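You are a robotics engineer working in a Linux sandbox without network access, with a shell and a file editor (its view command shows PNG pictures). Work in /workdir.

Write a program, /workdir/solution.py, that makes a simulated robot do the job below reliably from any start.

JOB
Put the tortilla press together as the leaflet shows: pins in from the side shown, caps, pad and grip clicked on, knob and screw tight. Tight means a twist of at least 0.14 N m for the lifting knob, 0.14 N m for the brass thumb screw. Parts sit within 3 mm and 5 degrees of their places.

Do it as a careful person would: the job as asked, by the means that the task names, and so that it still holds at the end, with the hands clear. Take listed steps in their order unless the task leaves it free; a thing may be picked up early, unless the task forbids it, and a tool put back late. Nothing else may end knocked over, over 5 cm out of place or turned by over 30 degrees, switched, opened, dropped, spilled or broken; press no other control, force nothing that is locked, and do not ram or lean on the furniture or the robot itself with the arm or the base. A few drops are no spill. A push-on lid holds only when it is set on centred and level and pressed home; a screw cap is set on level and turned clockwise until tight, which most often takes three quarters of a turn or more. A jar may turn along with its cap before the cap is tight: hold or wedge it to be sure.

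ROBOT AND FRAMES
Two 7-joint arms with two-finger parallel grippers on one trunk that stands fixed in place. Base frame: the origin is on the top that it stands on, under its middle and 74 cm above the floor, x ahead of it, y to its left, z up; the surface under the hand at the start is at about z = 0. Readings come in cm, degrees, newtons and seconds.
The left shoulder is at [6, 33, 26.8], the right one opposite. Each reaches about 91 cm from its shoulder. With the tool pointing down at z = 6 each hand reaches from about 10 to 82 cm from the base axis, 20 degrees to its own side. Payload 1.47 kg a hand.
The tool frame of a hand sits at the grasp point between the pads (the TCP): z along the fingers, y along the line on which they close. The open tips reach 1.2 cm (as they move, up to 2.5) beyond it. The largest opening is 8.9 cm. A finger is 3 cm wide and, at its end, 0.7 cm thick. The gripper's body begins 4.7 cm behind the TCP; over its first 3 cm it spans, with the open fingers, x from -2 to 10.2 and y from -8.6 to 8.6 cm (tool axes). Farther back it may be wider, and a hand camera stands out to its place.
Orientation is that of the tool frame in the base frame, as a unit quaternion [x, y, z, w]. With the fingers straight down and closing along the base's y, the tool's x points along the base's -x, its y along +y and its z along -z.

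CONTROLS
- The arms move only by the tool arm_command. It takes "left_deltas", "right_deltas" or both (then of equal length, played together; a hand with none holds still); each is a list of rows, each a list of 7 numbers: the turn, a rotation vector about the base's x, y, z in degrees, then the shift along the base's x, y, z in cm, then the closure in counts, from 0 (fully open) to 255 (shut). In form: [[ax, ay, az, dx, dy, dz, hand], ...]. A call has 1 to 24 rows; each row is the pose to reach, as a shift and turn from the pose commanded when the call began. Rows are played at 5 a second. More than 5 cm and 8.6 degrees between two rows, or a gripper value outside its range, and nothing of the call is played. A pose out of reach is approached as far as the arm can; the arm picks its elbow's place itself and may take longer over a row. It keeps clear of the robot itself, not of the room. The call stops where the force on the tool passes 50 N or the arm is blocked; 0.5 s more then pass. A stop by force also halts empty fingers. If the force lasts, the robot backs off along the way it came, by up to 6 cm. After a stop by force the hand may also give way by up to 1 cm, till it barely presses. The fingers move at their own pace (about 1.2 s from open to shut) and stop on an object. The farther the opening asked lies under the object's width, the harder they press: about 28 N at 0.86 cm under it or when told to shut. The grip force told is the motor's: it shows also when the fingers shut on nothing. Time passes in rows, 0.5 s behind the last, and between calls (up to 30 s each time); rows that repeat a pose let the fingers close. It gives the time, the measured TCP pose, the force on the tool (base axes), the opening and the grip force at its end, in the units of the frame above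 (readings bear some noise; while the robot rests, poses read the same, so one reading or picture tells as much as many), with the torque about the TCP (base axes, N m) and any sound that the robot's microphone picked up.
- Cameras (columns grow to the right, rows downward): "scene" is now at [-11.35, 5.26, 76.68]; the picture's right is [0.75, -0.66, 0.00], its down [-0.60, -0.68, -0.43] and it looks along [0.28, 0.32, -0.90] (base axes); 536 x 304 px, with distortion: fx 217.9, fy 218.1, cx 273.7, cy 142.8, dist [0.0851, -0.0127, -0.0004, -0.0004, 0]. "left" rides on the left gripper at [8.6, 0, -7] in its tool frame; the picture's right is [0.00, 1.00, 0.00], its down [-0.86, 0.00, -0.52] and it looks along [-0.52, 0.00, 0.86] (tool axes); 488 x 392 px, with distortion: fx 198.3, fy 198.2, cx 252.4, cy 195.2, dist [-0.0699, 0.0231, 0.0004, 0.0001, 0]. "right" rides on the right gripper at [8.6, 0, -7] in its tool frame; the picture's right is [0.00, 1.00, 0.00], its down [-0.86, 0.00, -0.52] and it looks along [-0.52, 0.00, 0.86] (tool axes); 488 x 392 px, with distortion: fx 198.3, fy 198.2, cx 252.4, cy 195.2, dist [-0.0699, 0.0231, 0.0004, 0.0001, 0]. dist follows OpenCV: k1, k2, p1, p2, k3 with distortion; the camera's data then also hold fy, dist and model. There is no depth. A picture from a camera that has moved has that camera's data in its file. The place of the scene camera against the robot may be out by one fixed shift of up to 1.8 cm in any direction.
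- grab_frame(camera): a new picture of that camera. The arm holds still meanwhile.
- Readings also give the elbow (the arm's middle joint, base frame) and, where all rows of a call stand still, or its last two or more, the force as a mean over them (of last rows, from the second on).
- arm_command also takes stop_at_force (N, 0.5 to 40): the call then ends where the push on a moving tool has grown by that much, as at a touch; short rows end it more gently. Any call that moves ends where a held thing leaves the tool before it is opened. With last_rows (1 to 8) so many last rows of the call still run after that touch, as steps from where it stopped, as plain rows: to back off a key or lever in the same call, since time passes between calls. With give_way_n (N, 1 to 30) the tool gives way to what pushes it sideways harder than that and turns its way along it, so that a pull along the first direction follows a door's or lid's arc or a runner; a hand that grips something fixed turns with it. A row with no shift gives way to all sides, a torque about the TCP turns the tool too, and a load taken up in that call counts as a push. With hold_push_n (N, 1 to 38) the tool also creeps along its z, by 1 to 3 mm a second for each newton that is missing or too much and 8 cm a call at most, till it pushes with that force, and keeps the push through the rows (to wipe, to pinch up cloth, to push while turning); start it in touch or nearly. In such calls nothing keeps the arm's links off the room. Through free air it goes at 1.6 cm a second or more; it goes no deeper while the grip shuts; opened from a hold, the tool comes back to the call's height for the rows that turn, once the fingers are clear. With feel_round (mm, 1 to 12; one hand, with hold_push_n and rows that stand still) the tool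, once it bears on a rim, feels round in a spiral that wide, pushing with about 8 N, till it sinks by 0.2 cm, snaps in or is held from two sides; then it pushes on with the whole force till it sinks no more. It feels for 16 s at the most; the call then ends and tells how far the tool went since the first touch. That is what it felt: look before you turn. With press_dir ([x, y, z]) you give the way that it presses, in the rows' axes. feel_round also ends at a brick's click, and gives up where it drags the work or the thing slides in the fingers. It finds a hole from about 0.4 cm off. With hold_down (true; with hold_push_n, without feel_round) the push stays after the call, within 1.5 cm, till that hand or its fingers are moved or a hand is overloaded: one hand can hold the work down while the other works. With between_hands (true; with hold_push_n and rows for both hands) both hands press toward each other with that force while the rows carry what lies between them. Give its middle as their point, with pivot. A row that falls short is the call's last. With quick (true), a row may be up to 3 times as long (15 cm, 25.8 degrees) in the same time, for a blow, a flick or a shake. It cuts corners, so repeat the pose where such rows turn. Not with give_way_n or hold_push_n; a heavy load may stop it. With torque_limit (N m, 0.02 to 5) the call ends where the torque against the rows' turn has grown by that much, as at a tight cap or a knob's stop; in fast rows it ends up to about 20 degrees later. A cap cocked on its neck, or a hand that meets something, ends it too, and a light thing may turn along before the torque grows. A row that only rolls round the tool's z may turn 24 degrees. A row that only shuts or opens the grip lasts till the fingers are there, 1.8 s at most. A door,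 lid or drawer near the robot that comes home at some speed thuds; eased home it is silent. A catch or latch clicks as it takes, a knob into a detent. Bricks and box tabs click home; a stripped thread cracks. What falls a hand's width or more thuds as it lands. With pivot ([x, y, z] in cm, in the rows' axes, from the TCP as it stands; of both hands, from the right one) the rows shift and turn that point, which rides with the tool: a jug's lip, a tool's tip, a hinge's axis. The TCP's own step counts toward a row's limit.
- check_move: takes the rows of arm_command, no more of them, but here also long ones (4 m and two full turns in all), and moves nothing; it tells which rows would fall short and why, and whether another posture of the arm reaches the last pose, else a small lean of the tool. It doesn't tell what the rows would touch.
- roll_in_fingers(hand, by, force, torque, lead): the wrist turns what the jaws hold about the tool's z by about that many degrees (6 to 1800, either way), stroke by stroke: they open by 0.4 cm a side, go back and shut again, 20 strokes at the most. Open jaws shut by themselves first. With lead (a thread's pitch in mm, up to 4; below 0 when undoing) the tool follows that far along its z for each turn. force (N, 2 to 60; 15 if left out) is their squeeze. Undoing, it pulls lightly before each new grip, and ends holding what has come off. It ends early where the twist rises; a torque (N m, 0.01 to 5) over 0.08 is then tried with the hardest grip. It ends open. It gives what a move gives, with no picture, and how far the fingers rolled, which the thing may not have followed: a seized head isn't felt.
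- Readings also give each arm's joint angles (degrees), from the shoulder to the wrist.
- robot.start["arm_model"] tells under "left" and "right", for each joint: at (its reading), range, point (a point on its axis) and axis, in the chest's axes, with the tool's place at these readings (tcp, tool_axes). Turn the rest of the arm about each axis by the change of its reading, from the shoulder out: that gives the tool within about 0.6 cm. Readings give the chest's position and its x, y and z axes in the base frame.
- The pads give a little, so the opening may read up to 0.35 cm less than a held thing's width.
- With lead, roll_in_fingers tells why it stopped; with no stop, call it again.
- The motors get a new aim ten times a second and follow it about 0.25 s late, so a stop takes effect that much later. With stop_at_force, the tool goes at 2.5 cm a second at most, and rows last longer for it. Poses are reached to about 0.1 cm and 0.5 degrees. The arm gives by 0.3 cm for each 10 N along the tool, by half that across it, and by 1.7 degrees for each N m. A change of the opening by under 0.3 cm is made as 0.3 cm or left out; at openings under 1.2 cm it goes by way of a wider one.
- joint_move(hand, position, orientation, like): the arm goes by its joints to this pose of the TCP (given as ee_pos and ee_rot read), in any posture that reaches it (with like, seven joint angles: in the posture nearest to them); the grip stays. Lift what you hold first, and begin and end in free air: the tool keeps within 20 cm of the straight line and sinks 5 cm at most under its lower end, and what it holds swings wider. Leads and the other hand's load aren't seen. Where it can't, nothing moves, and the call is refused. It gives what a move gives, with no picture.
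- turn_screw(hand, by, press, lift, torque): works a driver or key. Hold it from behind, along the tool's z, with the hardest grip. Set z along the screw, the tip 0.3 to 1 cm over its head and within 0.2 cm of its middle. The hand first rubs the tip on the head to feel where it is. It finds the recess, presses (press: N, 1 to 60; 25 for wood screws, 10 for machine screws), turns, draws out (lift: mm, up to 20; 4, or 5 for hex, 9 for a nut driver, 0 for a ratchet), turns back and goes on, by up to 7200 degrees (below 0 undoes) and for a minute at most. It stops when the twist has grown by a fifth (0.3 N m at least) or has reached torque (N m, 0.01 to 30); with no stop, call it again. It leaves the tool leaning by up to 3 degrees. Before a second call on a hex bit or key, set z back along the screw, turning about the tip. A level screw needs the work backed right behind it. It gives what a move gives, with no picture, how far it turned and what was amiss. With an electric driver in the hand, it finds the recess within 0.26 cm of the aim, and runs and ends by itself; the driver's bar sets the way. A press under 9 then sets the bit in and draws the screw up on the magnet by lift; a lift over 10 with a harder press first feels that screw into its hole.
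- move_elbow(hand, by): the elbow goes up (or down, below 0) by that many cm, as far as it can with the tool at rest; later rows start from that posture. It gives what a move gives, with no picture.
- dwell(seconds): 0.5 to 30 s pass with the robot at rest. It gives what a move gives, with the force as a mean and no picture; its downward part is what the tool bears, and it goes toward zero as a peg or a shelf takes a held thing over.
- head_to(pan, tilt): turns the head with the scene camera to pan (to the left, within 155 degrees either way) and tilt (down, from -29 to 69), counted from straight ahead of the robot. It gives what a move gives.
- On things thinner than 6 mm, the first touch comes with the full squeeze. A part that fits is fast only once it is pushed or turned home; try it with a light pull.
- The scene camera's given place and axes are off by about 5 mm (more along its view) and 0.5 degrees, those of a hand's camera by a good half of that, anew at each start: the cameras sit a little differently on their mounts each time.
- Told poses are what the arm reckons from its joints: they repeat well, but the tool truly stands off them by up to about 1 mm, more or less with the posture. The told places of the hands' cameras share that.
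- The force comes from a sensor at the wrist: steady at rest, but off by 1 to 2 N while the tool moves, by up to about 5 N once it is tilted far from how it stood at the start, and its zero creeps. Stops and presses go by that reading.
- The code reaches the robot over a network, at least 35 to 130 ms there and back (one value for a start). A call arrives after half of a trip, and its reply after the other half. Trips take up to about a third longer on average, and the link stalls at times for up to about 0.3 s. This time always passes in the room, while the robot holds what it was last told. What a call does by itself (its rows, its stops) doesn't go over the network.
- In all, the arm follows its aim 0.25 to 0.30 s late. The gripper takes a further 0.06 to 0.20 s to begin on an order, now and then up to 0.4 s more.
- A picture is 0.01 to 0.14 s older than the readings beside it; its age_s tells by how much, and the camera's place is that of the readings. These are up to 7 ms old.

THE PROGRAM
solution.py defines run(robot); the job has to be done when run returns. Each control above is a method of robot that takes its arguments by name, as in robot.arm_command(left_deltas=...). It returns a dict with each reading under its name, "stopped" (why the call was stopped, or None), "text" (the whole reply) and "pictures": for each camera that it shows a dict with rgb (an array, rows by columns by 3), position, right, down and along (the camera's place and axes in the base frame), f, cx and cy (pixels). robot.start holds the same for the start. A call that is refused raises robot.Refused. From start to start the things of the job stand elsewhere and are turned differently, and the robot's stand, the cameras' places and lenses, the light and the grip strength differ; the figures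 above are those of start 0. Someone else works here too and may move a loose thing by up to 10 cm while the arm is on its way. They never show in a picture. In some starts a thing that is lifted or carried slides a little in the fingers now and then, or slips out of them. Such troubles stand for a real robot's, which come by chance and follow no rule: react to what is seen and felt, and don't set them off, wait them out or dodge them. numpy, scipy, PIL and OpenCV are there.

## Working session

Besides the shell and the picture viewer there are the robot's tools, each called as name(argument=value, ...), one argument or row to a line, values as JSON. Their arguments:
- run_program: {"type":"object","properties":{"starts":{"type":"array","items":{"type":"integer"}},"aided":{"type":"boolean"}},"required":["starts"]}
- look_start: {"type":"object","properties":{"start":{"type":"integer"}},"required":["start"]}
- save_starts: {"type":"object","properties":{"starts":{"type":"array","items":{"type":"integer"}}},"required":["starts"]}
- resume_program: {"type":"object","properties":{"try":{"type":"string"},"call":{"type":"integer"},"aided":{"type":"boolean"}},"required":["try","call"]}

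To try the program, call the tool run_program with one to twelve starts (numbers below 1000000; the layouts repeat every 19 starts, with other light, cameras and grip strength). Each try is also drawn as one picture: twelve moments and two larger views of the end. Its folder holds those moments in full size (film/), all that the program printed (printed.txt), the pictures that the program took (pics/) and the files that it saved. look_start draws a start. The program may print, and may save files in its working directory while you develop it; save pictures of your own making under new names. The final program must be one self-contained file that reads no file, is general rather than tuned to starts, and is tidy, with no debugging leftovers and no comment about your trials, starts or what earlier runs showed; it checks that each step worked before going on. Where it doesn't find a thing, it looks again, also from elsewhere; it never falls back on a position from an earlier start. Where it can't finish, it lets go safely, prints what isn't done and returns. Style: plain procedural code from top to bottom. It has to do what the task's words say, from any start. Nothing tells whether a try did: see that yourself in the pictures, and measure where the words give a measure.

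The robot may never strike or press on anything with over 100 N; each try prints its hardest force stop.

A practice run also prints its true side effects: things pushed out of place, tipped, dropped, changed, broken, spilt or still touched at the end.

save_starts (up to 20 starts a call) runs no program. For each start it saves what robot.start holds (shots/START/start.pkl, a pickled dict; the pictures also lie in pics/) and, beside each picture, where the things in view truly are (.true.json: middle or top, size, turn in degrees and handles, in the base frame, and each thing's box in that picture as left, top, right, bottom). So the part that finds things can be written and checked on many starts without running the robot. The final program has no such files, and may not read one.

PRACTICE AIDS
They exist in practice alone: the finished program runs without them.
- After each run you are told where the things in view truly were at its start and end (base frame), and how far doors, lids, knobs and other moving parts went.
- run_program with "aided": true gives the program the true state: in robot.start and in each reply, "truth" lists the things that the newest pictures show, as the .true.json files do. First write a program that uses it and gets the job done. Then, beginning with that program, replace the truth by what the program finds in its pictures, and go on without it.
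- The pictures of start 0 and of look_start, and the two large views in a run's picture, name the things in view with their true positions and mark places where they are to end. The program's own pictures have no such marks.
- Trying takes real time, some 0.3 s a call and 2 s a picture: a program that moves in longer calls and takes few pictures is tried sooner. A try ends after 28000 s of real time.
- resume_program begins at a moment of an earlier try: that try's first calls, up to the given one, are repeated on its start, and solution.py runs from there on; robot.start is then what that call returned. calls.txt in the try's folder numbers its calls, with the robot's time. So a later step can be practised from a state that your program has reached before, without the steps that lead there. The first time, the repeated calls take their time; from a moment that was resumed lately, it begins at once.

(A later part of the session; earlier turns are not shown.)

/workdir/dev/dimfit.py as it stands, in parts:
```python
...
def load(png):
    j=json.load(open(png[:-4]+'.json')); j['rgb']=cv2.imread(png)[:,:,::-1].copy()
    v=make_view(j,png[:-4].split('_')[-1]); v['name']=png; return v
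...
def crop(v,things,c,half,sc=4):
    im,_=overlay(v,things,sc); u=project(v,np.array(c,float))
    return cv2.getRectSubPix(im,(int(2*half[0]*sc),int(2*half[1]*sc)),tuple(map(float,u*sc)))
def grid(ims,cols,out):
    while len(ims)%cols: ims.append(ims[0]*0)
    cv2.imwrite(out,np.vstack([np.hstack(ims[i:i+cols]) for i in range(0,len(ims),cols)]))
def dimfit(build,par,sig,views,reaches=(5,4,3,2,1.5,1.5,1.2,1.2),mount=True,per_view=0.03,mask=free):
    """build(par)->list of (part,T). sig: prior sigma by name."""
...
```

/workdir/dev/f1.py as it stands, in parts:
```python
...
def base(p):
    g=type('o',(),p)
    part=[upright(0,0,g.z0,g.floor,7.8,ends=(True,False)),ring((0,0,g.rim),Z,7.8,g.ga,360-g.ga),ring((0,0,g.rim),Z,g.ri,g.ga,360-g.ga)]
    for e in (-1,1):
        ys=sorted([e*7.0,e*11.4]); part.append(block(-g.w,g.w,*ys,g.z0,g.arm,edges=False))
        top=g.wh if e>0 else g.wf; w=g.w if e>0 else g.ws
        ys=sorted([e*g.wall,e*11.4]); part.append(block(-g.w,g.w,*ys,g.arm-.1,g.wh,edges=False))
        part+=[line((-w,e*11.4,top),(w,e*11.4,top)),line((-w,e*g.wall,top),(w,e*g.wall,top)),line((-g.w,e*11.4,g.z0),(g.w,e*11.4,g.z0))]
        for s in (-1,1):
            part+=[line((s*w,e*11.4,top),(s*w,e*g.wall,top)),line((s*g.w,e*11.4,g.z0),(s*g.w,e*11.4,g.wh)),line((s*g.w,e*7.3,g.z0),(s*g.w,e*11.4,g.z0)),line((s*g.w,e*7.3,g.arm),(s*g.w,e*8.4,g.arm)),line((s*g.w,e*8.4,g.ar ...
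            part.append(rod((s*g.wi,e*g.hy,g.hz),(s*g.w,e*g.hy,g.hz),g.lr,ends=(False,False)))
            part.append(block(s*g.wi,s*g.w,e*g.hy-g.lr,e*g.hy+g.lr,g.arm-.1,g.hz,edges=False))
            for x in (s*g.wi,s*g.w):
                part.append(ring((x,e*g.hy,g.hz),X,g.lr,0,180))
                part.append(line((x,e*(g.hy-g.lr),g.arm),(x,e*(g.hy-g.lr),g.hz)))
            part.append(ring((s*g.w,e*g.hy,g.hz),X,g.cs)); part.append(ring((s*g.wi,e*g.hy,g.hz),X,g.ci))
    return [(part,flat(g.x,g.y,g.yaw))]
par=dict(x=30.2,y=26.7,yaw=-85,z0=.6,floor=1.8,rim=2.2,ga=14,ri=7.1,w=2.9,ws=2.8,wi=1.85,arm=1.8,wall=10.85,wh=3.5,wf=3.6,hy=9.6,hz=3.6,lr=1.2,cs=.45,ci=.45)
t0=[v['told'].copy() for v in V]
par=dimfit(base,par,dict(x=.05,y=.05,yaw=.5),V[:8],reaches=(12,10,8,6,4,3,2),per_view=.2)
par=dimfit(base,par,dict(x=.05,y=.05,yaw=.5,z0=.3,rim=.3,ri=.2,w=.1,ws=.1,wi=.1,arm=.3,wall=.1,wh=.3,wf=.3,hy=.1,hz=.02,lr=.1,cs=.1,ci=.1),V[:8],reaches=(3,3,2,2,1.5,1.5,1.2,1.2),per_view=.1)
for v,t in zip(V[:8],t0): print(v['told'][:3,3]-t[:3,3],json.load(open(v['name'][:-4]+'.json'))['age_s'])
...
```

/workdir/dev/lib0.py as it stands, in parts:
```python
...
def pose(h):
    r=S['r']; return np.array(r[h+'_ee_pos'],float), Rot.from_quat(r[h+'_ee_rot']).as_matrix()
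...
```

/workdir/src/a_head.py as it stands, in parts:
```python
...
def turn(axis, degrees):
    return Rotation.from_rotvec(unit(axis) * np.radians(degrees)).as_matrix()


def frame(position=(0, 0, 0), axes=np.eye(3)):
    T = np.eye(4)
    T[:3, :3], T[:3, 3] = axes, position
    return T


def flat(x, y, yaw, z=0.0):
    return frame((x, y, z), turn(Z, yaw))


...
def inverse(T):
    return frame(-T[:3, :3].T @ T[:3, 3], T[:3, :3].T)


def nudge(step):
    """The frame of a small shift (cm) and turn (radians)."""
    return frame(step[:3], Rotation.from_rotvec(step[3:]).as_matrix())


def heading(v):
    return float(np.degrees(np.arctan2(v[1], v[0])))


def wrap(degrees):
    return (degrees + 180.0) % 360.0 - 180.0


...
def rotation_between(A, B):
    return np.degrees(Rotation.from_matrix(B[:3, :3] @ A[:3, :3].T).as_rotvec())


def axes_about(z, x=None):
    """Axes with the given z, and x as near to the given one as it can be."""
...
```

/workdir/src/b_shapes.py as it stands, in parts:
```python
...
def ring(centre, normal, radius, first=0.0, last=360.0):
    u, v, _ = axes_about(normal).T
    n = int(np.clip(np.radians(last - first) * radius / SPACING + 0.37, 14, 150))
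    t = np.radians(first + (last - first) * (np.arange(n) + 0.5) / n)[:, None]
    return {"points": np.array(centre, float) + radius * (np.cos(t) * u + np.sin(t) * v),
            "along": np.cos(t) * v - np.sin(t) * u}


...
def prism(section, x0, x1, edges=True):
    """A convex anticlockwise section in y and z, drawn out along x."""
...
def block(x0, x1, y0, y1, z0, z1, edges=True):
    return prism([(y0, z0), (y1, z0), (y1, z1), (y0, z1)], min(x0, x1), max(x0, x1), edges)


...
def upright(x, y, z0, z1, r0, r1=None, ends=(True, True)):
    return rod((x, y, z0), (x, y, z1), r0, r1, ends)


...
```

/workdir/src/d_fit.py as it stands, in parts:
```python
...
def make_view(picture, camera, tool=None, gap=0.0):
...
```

View /workdir/v/a.png

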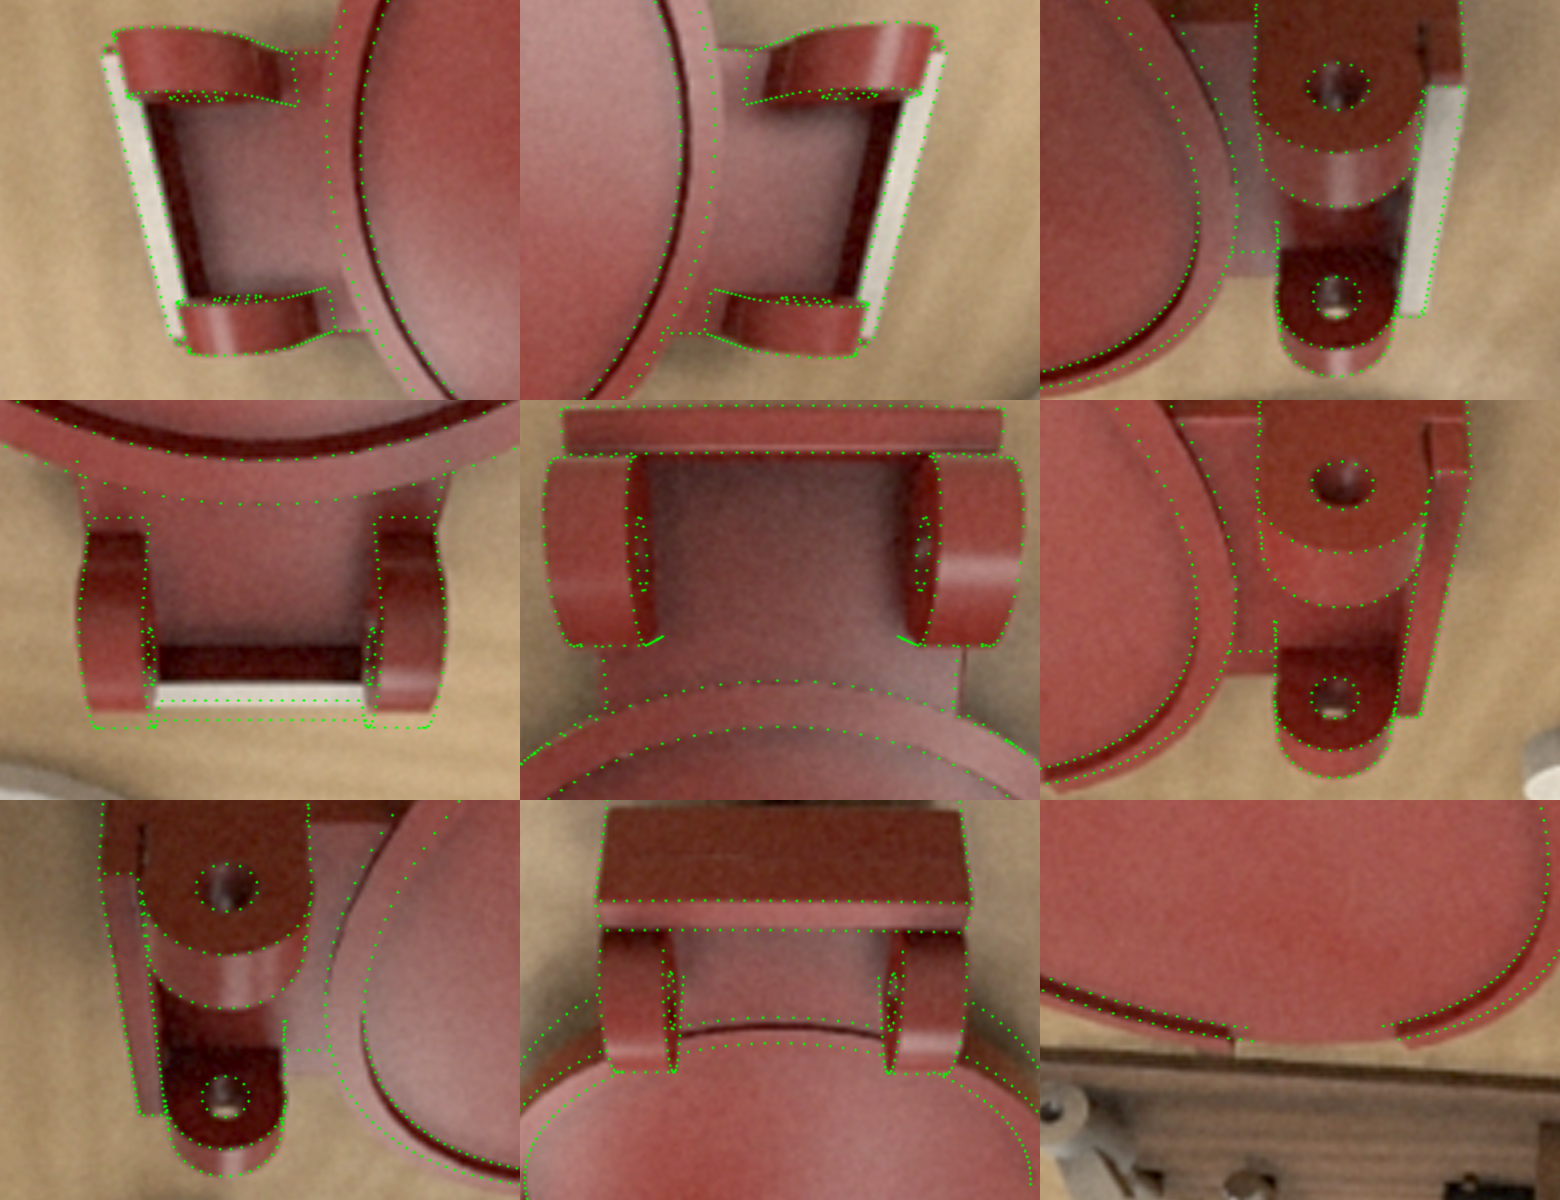

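```bash
cd /workdir; sed -i 's/floor=1.8,rim=2.2/floor=2.2,rim=2.55/; s/arm=1.8,wall/arm=2.2,wall/; s/wh=3.5,wf=3.6/wh=3.4,wf=3.5/; s/ga=14,ri=7.1/ga=14,ri=7.15/' dev/f1.py; sed -i 's/ring((0,0,g.rim),Z,g.ri,g.ga,360-g.ga)\]/ring((0,0,g.rim),Z,g.ri,g.ga,360-g.ga),ring((0,0,g.floor),Z,g.ri,g.ga,360-g.ga)]+[rod(turn(Z,a)@[7.48,-.45,g.rim-.3],turn(Z,a)@[7.48,.45,g.rim-.3],.01,ends=(0,0))|{"planes":block(7.15,7.75,-.55,.55,2,g.rim)["planes"]@inverse(flat(0,0,a)),"round":(X,X+Z*.01,0,0)} for a in range(20,345,8)]/; s/z0=.3,rim=.3,/z0=.3,floor=.2,rim=.3,/' dev/f1.py; python3 dev/f1.py
```

```text
median res 0.41205766797065735 mount [-0.179 -0.008  0.187] [-0.174 -0.091 -0.103] sd [0.074 0.071 0.07 ] [0.053 0.103 0.07 ]
per view [0.187 0.123 0.08 ]
x=30.234(0.042) y=26.709(0.042) yaw=-84.704(0.109)
median res 0.25041656643152255 mount [ 0.004 -0.021  0.033] [ 0.03   0.011 -0.066] sd [0.044 0.043 0.04 ] [0.061 0.1   0.069]
per view [0.013 0.025 0.041]
x=30.236(0.030) y=26.709(0.031) yaw=-84.632(0.107) z0=0.516(0.042) floor=2.138(0.027) rim=2.567(0.025) ri=7.132(0.007) w=2.888(0.006) ws=2.729(0.037) wi=1.891(0.007) arm=2.412(0.032) wall=10.852(0.010) wh=3.324(0.029) wf=3.442(0.031) hy=9.616(0.009) hz=3.601(0.019) lr=1.165(0.009) cs=0.423(0.022) ci=0.458(0.022)
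[-0.033 -0.053  0.02 ] 0.043
[-0.109  0.09  -0.058] 0.022
[ 0.015 -0.128  0.015] 0.025
[-0.041  0.001 -0.033] 0.025
[-0.153 -0.027 -0.072] 0.043
[-0.185  0.049 -0.086] 0.028
[-0.025 -0.076 -0.041] 0.024
[-0.022 -0.004 -0.049] 0.02
```

View /workdir/v/a.png

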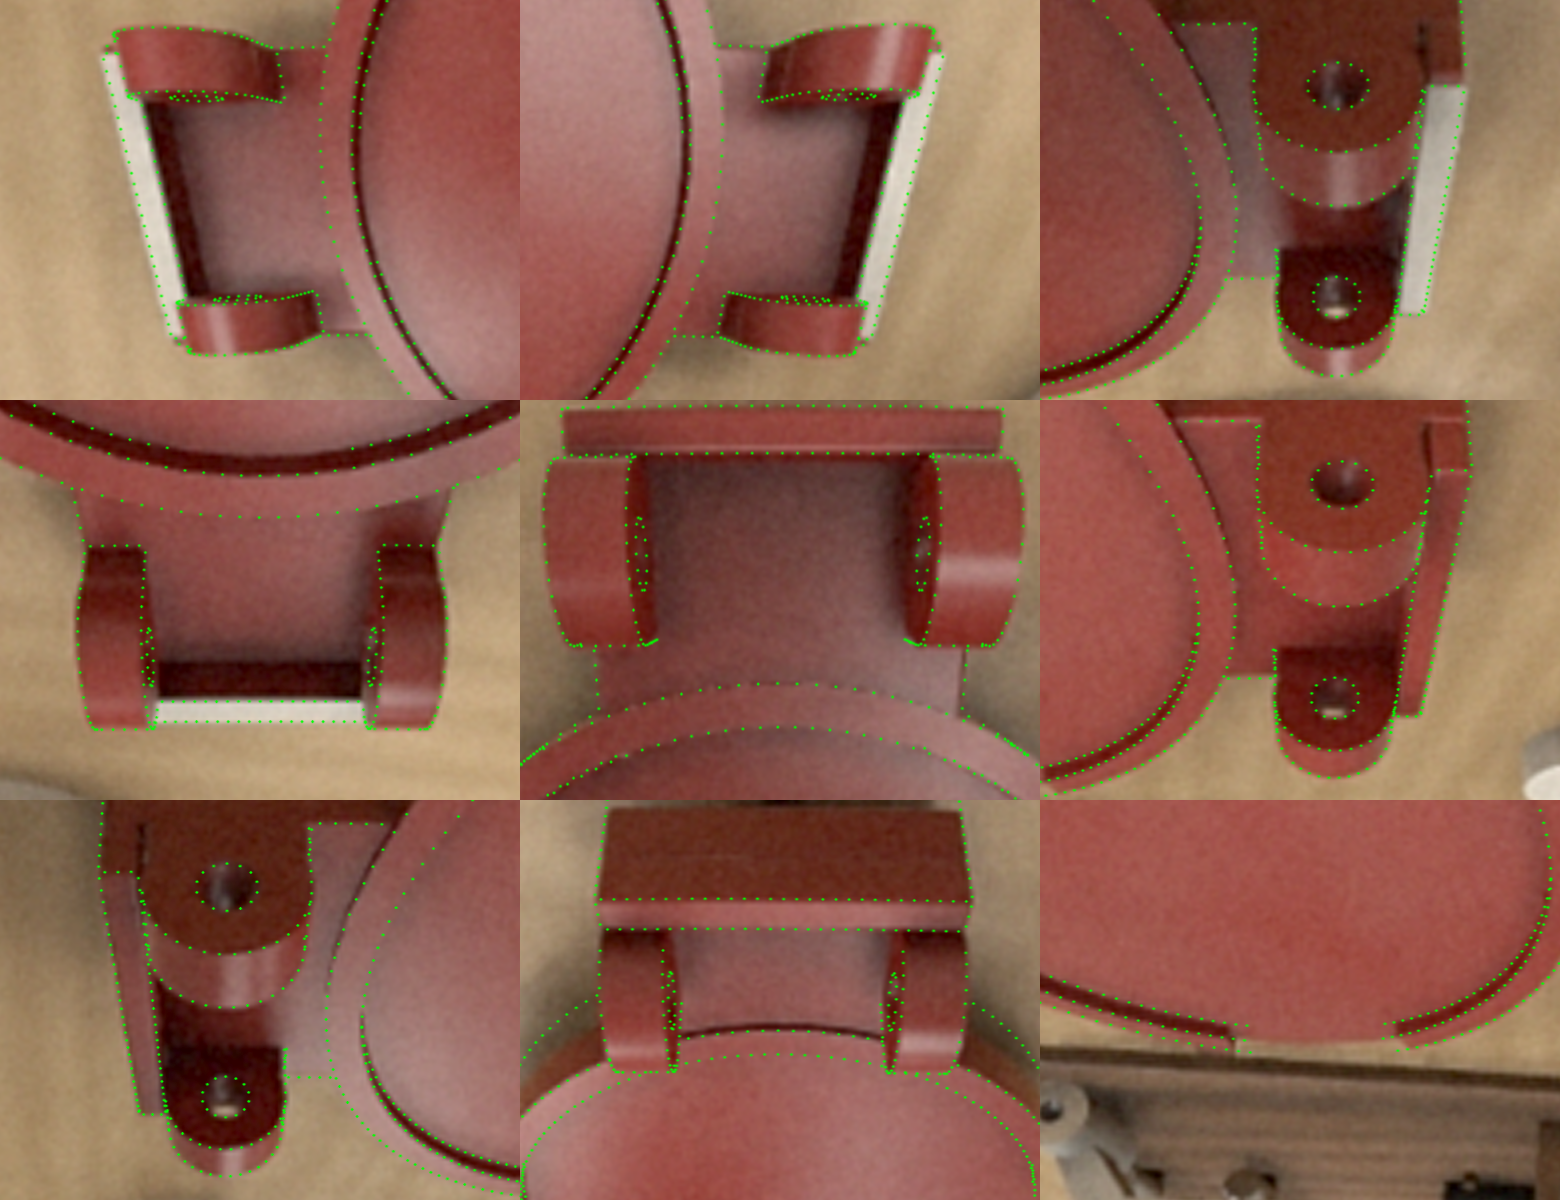

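```bash
cd /workdir
cat > dev/f2.py <<'EOF'
exec(open('/workdir/dev/dimfit.py').read())
V=[load(f) for f in sorted(glob.glob('runs/005_start1/pics/*left.png'))[1:]]
MOUNT['left']=nudge(np.array([-0.175,-0.03,0.22,*np.radians([-.14,-.08,-.17])]))
def plate(p):
    g=type('o',(),p)
    part=[upright(0,0,0,g.t,7.8),block(-g.rw,g.rw,g.r0,g.r1,g.t-.05,g.rh),upright(0,0,g.t,g.bh,g.br),upright(0,0,g.bh,g.sh,g.sr),
      upright(-g.kx,g.ky,g.t,g.kh,g.kr),upright(-g.kx,g.ky,g.kh,g.kh2,g.kr2),upright(g.sx,g.sy,g.t,g.s1,g.s2),ring((g.sx,g.sy,g.s1),Z,g.s3),
      rod((-1.8,9.6,g.hz),(1.8,9.6,g.hz),g.hr),ring((1.8,9.6,g.hz),X,g.cs),ring((-1.8,9.6,g.hz),X,g.cs),block(-g.nw,g.nw,g.n0,9.2,g.n1,g.n2)]
    return [(part,flat(g.x,g.y,g.yaw,g.z)@frame((0,0,0),turn(X,g.ax)@turn(Y,g.ay)))]
c=np.array([19.4,47.5,0])-turn(Z,9)@[0,1.5,0]
par=dict(x=c[0],y=c[1],yaw=9,z=.15,ax=0,ay=0,t=.6,rw=.5,r0=-5.5,r1=7.3,rh=2,bh=2.2,br=1.1,sh=3.1,sr=.35,kx=5,ky=-2.15,kh=1,kr=.8,kh2=2.1,kr2=.3,sx=5,sy=-2.15,s1=1.8,s2=.9,s3=.35,hz=1.1,hr=1.2,cs=.45,nw=1.8,n0=7,n1=.3,n2=1.4)
W=V[8:11]+[V[7],V[6]]
par=dimfit(plate,par,dict(x=.1,y=.1,yaw=.5,ax=1,ay=1),W[:3],reaches=(10,8,6,4,3,2),per_view=.1,mount=False)
par=dimfit(plate,par,{**{k:.3 for k in par},'z':.01,'x':.1,'y':.1,'yaw':1,'ax':1,'ay':1},W[:3],reaches=(6,6,5,5,4,4,3,3,2,2,1.5,1.5,1.2,1.2),per_view=.05,mount=False)
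th=plate(par); T=th[0][1]
ims=[crop(v,th,at(T,(0,1.5,1)),(130,80),3) for v in W[:3]]
def liner(p):
    g=type('o',(),p)
    return [([upright(0,0,0,g.t,7),block(6.5,g.x0,-g.w,g.w,0,g.t),block(g.x0,g.x1,-g.w,g.w,0,2.4)],flat(g.x,g.y,g.yaw))]
c=np.array([40.3,49.4,0])-turn(Z,-92)@[1.5,0,0]
par=dict(x=c[0],y=c[1],yaw=-92,t=.2,x0=8.6,x1=10,w=1.6)
par=dimfit(liner,par,dict(x=.1,y=.1,yaw=.5,t=.1,x0=.1,x1=.1,w=.1),V[11:15],reaches=(8,6,4,3,2,1.5,1.5),per_view=.1,mount=False)
th=liner(par); T=th[0][1]
ims.append(crop(V[11],th,at(T,(1,0,1)),(130,80),3))
grid(ims,2,'v/a.png')
EOF
python3 dev/f2.py
```

```text
median res 0.5395143702626228 mount [-0. -0. -0.] [ 0. -0. -0.] sd [0. 0. 0.] [0. 0. 0.]
per view [0.12  0.014 0.043]
x=19.704(0.050) y=46.026(0.051) yaw=9.164(0.073) ax=0.413(0.109) ay=-0.515(0.137)
median res 0.2740364644676445 mount [ 0. -0.  0.] [-0.  0.  0.] sd [0. 0. 0.] [0. 0. 0.]
per view [0.011 0.005 0.022]
x=19.714(0.029) y=46.045(0.030) yaw=9.299(0.108) z=0.150(0.010) ax=0.700(0.150) ay=-0.353(0.181) t=0.580(0.035) rw=0.478(0.010) r0=-5.435(0.036) r1=7.399(0.036) rh=2.072(0.036) bh=2.164(0.042) br=1.204(0.018) sh=3.084(0.071) sr=0.373(0.023) kx=5.094(0.036) ky=-2.211(0.026) kh=1.132(0.057) kr=0.781(0.024) kh2=2.259(0.061) kr2=0.222(0.025) sx=4.987(0.020) sy=-2.210(0.022) s1=1.850(0.044) s2=0.897(0.013) s3=0.294(0.018) hz=1.084(0.052) hr=1.176(0.023) cs=0.422(0.045) nw=1.793(0.024) n0=6.989(0.032) n1=0.176(0.087) n2=1.276(0.046)
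median res 0.12084358558058739 mount [-0.  0. -0.] [ 0. -0.  0.] sd [0. 0. 0.] [0. 0. 0.]
per view [0.114 0.054 0.049]
x=40.475(0.045) y=50.991(0.045) yaw=-91.387(0.082) t=0.430(0.026) x0=8.650(0.018) x1=9.964(0.026) w=1.586(0.010)
```

View /workdir/v/a.png

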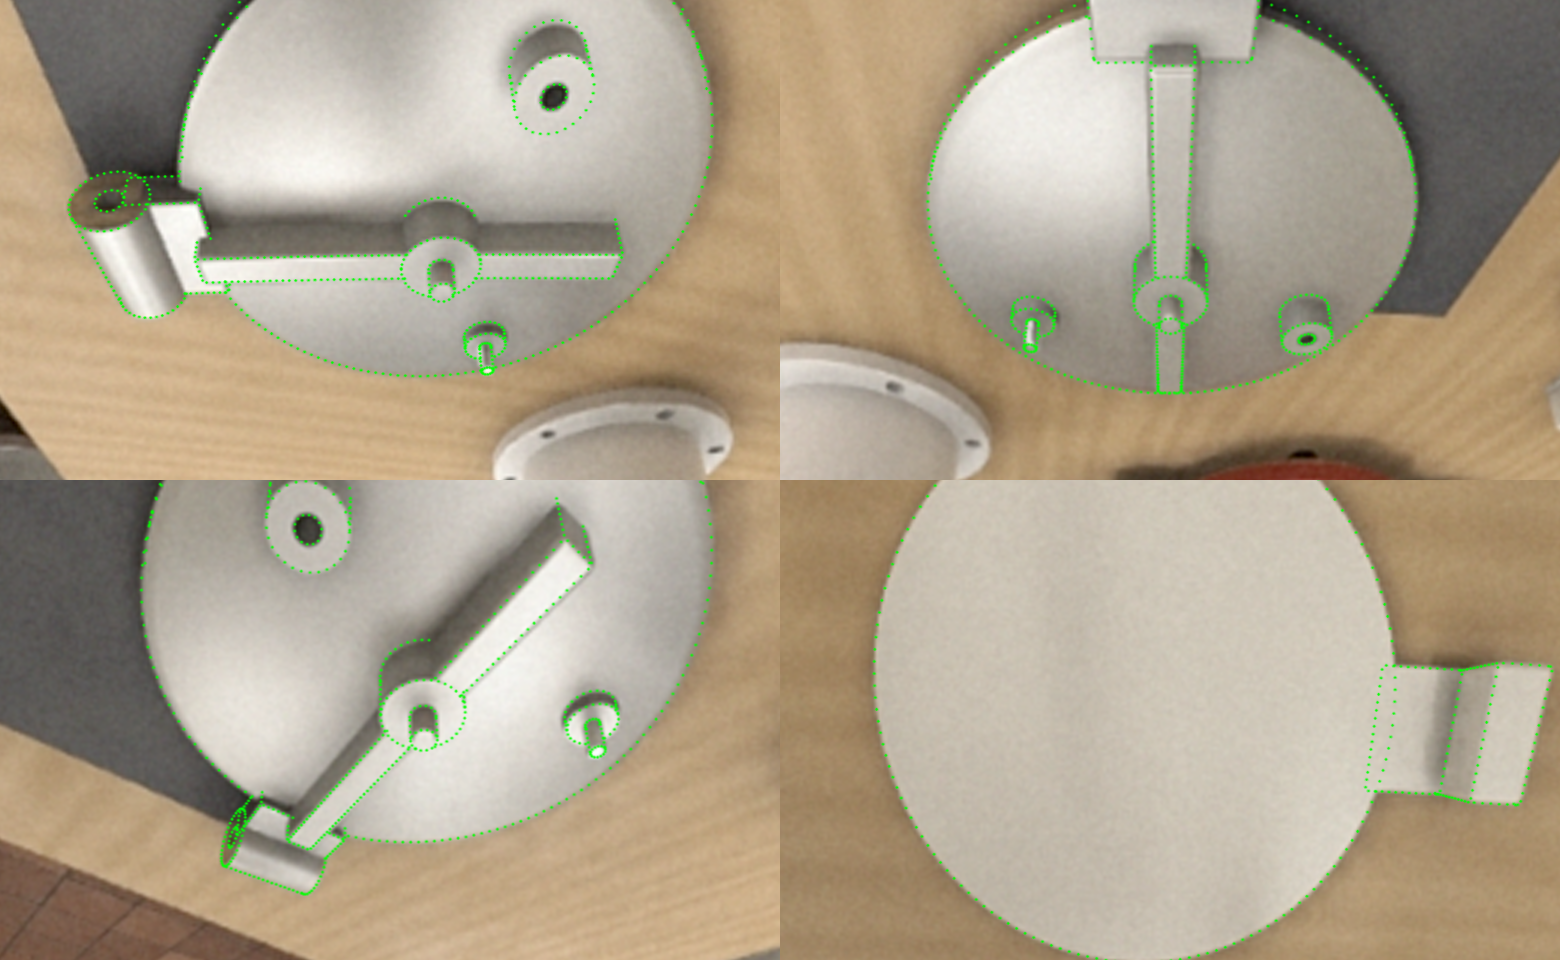

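```bash
cd /workdir
cat > dev/f3.py <<'EOF'
exec(open('/workdir/dev/dimfit.py').read())
V=[load(f) for f in sorted(glob.glob('runs/006_start1/pics/*left.png'))[1:]]
MOUNT['left']=nudge(np.array([-0.175,-0.03,0.22,*np.radians([-.14,-.08,-.17])]))
B=flat(29.6,3.3,-93)
for n,c in (('lever',[28.8,10.9,3.3]),('pin',[18.1,2.2,2.1]),('pin',[23.1,1.9,2.1]),('cap',[17.7,-4.9,1.6]),('cap',[22.7,-5.2,1.6]),('grip',[35.3,3.8,1.9])): print(n,at(inverse(B),c))
def board(p):
    g=type('o',(),p); T=flat(g.x,g.y,g.yaw)
    out=[([block(-10.5,10.5,-14,14,0,.8)],T)]
    for y in (g.py,g.py+5):
        out.append(([rod((0,0,0),(g.hl,0,0),g.hr),rod((g.hl,0,0),(g.pl,0,0),g.pr,ends=(0,0)),rod((g.pl,0,0),(9.1,0,0),g.pr,g.pt,ends=(0,1))],T@frame((g.px,y,g.pz))))
        out.append(([rod((0,0,0),(g.cl,0,0),g.cr),ring((0,0,0),X,g.ch)],T@frame((g.cx,y,g.cz))))
    out.append(([rod((0,0,0),(0,g.gl,0),g.gr),rod((0,g.gl,0),(0,7.8,0),g.gr,g.ge,ends=(0,1)),ring((0,0,0),Y,g.gh)],T@frame((g.gx,g.gy,g.gz))))
    out.append(([rod((-1.8,0,0),(1.8,0,0),g.br),ring((1.8,0,0),X,g.cs),ring((-1.8,0,0),X,g.cs),
       prism([(g.a0,g.az0),(g.a1,g.az0),(g.a1,g.az1),(g.a2,g.az1)],-g.aw,g.aw),prism([(g.n0,.8),(g.n1,.8),(g.a0,g.az0),(g.a2,g.az1)],-g.aw,g.aw),
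       rod((0,g.a1,g.rz),(0,g.r1,g.rz),g.rr,ends=(0,0)),rod((0,g.r1,g.rz),(0,g.r2,g.rz),g.rr,g.re,ends=(0,1))],T@frame((g.lx,g.ly,g.lz),turn(X,g.lt))))
    return out
par=dict(x=29.6,y=3.3,yaw=-92.7,py=-11.4,px=-2.9,pz=2.1,hl=1.8,hr=.8,pl=8.7,pr=.3,pt=.12,cl=1.8,cr=.8,ch=.35,cx=7.9,cz=1.6,gl=7.4,gr=1.1,ge=.9,gh=.7,gx=-.8,gy=1.8,gz=1.9,
 br=1.2,cs=.45,a0=1.6,a1=12.4,a2=.5,az0=2.5,az1=3.9,aw=.7,n0=-.5,n1=.8,rz=3.2,r1=19.3,r2=19.6,rr=.6,re=.4,lx=-7.55,ly=-10.4,lz=2.0,lt=0)
W=V[:16]
par=dimfit(board,par,dict(x=.1,y=.1,yaw=.5),W,reaches=(8,6,4,3,2),per_view=.1,mount=True)
par=dimfit(board,par,{**{k:.15 for k in par},'x':.1,'y':.1,'yaw':1,'lt':.2,'a0':.5,'a2':.5,'n0':.5,'n1':.5,'a1':.5,'pz':.03},W,reaches=(6,5,5,4,4,3,3,2,2,1.5,1.5,1.2),per_view=.05,mount=True)
th=board(par); T=th[0][1]
ims=[crop(V[i],th,at(T,c),(130,55),3) for i,c in ((3,(3,-9,2)),(7,(3,-9,2)),(14,(-7.5,0,4)),(15,(-7.5,0,4)),(11,(-2,0,3)),(13,(-2,6,3)))]
grid(ims,2,'v/a.png')
EOF
python3 dev/f3.py
```

```text
lever [-7.548 -1.197  3.3  ]
pin [  1.7   -11.427   2.1  ]
pin [ 1.738 -6.418  2.1  ]
cap [  8.812 -11.455   1.6  ]
cap [ 8.849 -6.446  1.6  ]
grip [-0.798  5.666  1.9  ]
median res 0.5251093171536922 mount [-0.038  0.012 -0.105] [-0.089  0.044  0.048] sd [0.028 0.027 0.026] [0.024 0.047 0.037]
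per view [0.081 0.105 0.126]
x=29.663(0.025) y=3.355(0.025) yaw=-92.963(0.055)
median res 0.24137951508164424 mount [0.001 0.043 0.009] [ 0.062  0.001 -0.017] sd [0.017 0.015 0.014] [0.025 0.041 0.033]
per view [0.05  0.057 0.059]
x=29.690(0.014) y=3.371(0.014) yaw=-93.185(0.049) py=-11.418(0.006) px=-2.680(0.009) pz=2.315(0.008) hl=1.769(0.012) hr=0.627(0.008) pl=8.848(0.039) pr=0.207(0.003) pt=0.009(0.013) cl=1.724(0.014) cr=0.773(0.007) ch=0.759(0.011) cx=8.003(0.009) cz=1.693(0.013) gl=7.514(0.017) gr=1.089(0.005) ge=0.815(0.019) gh=0.734(0.024) gx=-0.859(0.007) gy=1.822(0.010) gz=1.968(0.012) br=1.193(0.007) cs=0.433(0.018) a0=2.372(0.037) a1=12.513(0.022) a2=1.135(0.020) az0=2.622(0.017) az1=3.855(0.016) aw=0.660(0.005) n0=-0.451(0.032) n1=1.026(0.036) rz=3.253(0.026) r1=19.359(0.060) r2=19.661(0.026) rr=0.582(0.006) re=0.395(0.021) lx=-7.543(0.007) ly=-10.517(0.010) lz=2.009(0.013) lt=0.046(0.079)
```

View /workdir/v/a.png

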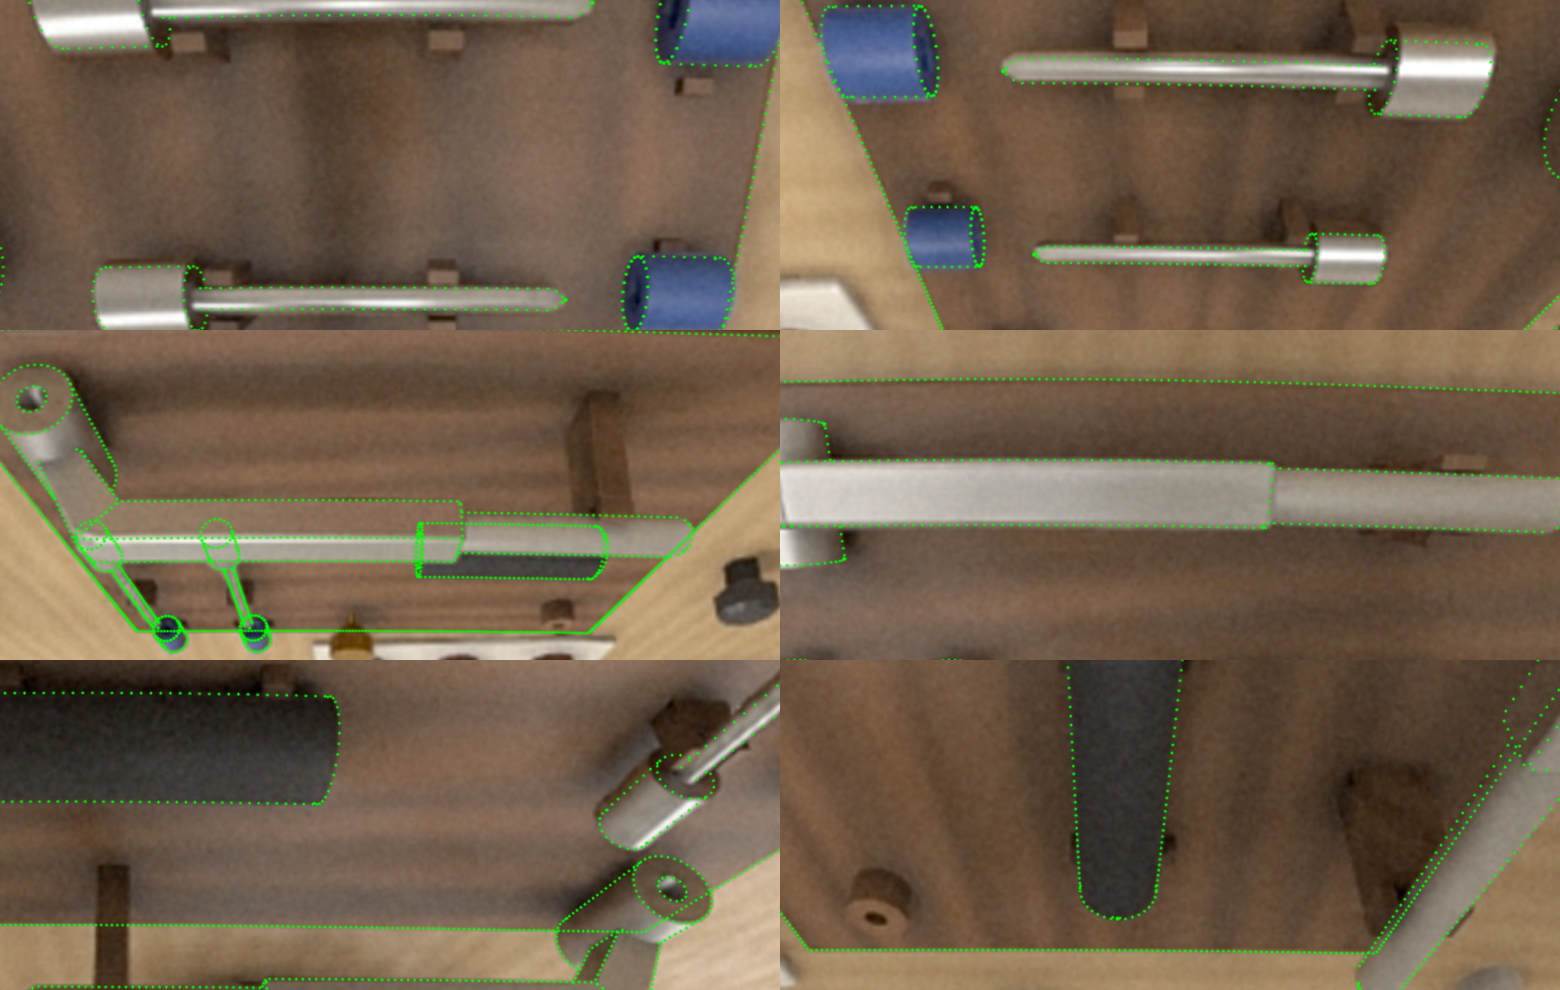

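```bash
cd /workdir
cat > src/f_motion.py <<'EOF'
# ---------------------------------------------------------------- arms

HANDS = ("left", "right")
OTHER = {"left": "right", "right": "left"}
SHOULDER = {"left": np.array([6.0, 33.0, 26.8]), "right": np.array([6.0, -33.0, 26.8])}
LINKS = np.array([[0, 0, 0], [0, 0, 0], [0, 0, 29.3], [5.25, 0, 0], [-7.75, 0, 34.25], [0, 0, 0], [-7.6, 0, 9.7]])
JOINT_LOW = np.array([-175, -116, -175, -3, -175, -95, -175.0])
JOINT_HIGH = np.array([175, 118, 175, 181, 175, 178, 175.0])
OPEN_GAP = 8.9
NOW = {}


class Trouble(Exception):
    """A step did not go as it should."""


def chain(hand, joints):
    """The tool's frame, and the place and axis of each joint."""
    side = -1.0 if hand == "left" else 1.0
    R, p, places, axes = np.eye(3), SHOULDER[hand], [], []
    for i, a in enumerate(np.radians(joints)):
        p = p + R @ LINKS[i]
        c, s = np.cos(a), np.sin(a)
        places.append(p)
        axes.append(R[:, 1] if i % 2 else R[:, 2] * side)
        R = R @ ([[c, 0, s], [0, 1, 0], [-s, 0, c]] if i % 2 else [[c, -s * side, 0], [s * side, c, 0], [0, 0, 1]])
    return frame(p + R[:, 2] * 15.0, R * [-1, -1, 1]), np.array(places), np.array(axes)


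def posture(hand, T, margin=4.0):
    """Joint angles that put the tool at T with the elbow up, or None."""
    side = -1.0 if hand == "left" else 1.0
    wrist = T[:3, 3] - T[:3, 2] * 24.7 - SHOULDER[hand]
    if np.linalg.norm(wrist) > 72.0:
        return None
    q = np.array([heading(wrist) * side, -10, 0, 120, 0, 70, 0.0])
    rest = chain(hand, q)[0][:3, :3].T @ T[:3, :3]
    q[6] = side * np.degrees(np.arctan2(rest[1, 0] - rest[0, 1], rest[0, 0] + rest[1, 1]))
    for count in range(40):
        reached, places, axes = chain(hand, q)
        error = np.r_[T[:3, 3] - reached[:3, 3], np.radians(rotation_between(reached, T)) * 20]
        if np.linalg.norm(error) < 0.02 and count > 5:
            return q
        J = np.r_[np.cross(axes, reached[:3, 3] - places).T, axes.T * 20]
        solver = J.T @ np.linalg.inv(J @ J.T + np.eye(6) * 0.3)
        step = np.degrees(solver @ error)
        if count < 20:
            step += (np.eye(7) - solver @ J) @ (q * [0, 0, -0.5, 0, -0.1, 0, 0])
        q = q + step * min(1.0, 20 / max(abs(step).max(), 1e-9))
        q[6] = wrap(q[6])
        q = np.clip(q, JOINT_LOW + margin, JOINT_HIGH - margin)
    return None


def note(reply):
    NOW.update({key: value for key, value in reply.items() if key != "pictures"})
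    return reply


def tool(hand):
    return frame(NOW[hand + "_ee_pos"], Rotation.from_quat(NOW[hand + "_ee_rot"]).as_matrix())


def gap(hand):
    return NOW[hand + "_finger_gap"]


def force(hand):
    return np.array(NOW[hand + "_force"], float)


def tip_reach(opening):
    """How far the finger tips reach beyond the tool's origin."""
    return np.sqrt(5.5 ** 2 - (3.55 - (OPEN_GAP - opening) / 2) ** 2) - 3.0


def pointing_down(position, yaw, lean=0.0):
    """The tool pointing down with its camera towards yaw, leaning towards that side by lean."""
    return frame(position, turn(Z, yaw) @ turn(Y, lean) @ np.diag([1.0, -1.0, -1.0]))


def play(hand, rows, **options):
    rows = [[float(v) for v in row] + [int(NOW[hand + "_closure"])] for row in rows]
    return note(NOW["robot"].arm_command(**{hand + "_deltas": rows}, **options))


def shift(hand, vector, step=3.0, turning=(0, 0, 0), rest=1, **options):
    """A straight move from the commanded pose; tells why it stopped, if it did."""
    whole = np.r_[turning, vector].astype(float)
    count = max(1, int(np.ceil(max(np.linalg.norm(whole[3:]) / step, np.linalg.norm(whole[:3]) / 7.0) - 1e-6)))
    while count > 0:
        n = min(count, 24 - rest)
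        rows = [whole * (k + 1) / count for k in range(n)]
        stopped = play(hand, rows + rows[-1:] * (rest if n == count else 0), **options)["stopped"]
        if stopped:
            return stopped
        whole, count = whole - rows[-1], count - n
    return None


def move(hand, T, step=3.0, **options):
    here = tool(hand)
    return shift(hand, T[:3, 3] - here[:3, 3], step, rotation_between(here, T), **options)


def settle(hand, T, step=3.0):
    """Goes to T and trims what is left over."""
    for _ in range(3):
        stopped = move(hand, T, step)
        if stopped:
            return stopped
        if np.linalg.norm(T[:3, 3] - tool(hand)[:3, 3]) < 0.075 and np.linalg.norm(rotation_between(tool(hand), T)) < 0.35:
            break
    return None


def set_gap(hand, opening):
    NOW[hand + "_closure"] = round(float(np.clip(255 * (1 - opening / OPEN_GAP), 0, 255)))
    play(hand, [np.zeros(6)])


def swing(hand, T):
    joints = posture(hand, T)
    if joints is None:
        raise Trouble("the %s hand can't reach %s" % (hand, np.round(T[:3, 3])))
    return note(NOW["robot"].joint_move(hand=hand, position=T[:3, 3].tolist(), like=joints.tolist(),
                                        orientation=Rotation.from_matrix(T[:3, :3]).as_quat().tolist()))["stopped"]


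def raised(T, height):
    return frame((T[0, 3], T[1, 3], max(T[2, 3], height)), T[:3, :3])


def travel(hand, T, height=16.0):
    stopped = None
    if tool(hand)[2, 3] < height - 0.5:
        stopped = move(hand, raised(tool(hand), height), rest=0)
    return stopped or swing(hand, raised(T, height)) or move(hand, T)


def look(camera):
    picture = NOW["robot"].grab_frame(camera=camera)
    NOW['truth'] = picture.get('truth')
    view = make_view(picture["pictures"][camera], camera)
    view["tools"] = {hand: (tool(hand), gap(hand)) for hand in HANDS}
    return view


def begin(robot):
    note(robot.start)
    NOW.update(robot=robot, left_closure=0, right_closure=0)


EOF
cat > dev/x.py <<'EOF'
import pickle, time
np.set_printoptions(precision=2, suppress=True, linewidth=200)
def say(tag,hand='left'):
    print(tag,'t',NOW['clock'],NOW[hand+'_ee_pos'],'F',NOW[hand+'_force'],'M',NOW[hand+'_moment'],'gap',gap(hand),NOW[hand+'_gripper_force'],NOW['stopped'],[l for l in NOW['text'].split('\n') if not l.startswith(('left','right','chest','head','clock'))])
def truth(name):
    ts=[t for t in (NOW.get('truth') or []) if t['name']==name]
    return [(t['centre'],t['yaw'],t['tilt']) for t in ts]
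EOF
cat > dev/mk.sh <<'EOF'
#!/bin/bash
# mk.sh experiment.py : library + experiment -> solution.py
cd /workdir; cat $(ls src/[a-y]_*.py) dev/x.py $1 > solution.py; python3 -c "import ast;ast.parse(open('solution.py').read())"; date
EOF
chmod +x dev/mk.sh; cat > dev/e1.py <<'EOF'
def run(robot):
    begin(robot)
    swing('right',pointing_down((30,-30,25),0))
    travel('left',pointing_down((44,36,8),-20,-20)); look('left')
    for g in (6.5,4,2.6,1.6,1.0,0):
        set_gap('left',g); say('gap %s %s'%(g,NOW['left_closure'])); look('left')
    # side views of the left hand
    set_gap('left',1.6); travel('left',pointing_down((35,12,16),0))
    travel('right',frame((35,-8,20),axes_about([0,1,-.2],[0,0,1])),24); look('right')
    move('left',pointing_down((35,12,16),90)); look('right')
    set_gap('left',8.9); look('right')
    swing('right',pointing_down((30,-30,25),0))
    B=flat(30.24,26.71,-84.63)
    travel('left',B@pointing_down((0,9.6,4.2),90)); say('at base')
    set_gap('left',0); say('grip')
    for i in range(4):
        shift('left',(0.5,0,0),.25); say('drag')
    shift('left',(-2,0,0),.25); say('drag back')
    for i in range(5):
        shift('left',(0,0,.5),.25); say('lift')
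    look('left'); print(truth('press base'))
    shift('left',(0,0,-2.5),.25); set_gap('left',8.9); shift('left',(0,0,10)); look('left'); print(truth('press base'))
EOF
dev/mk.sh dev/e1.py
```

```text
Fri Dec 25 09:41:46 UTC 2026
```

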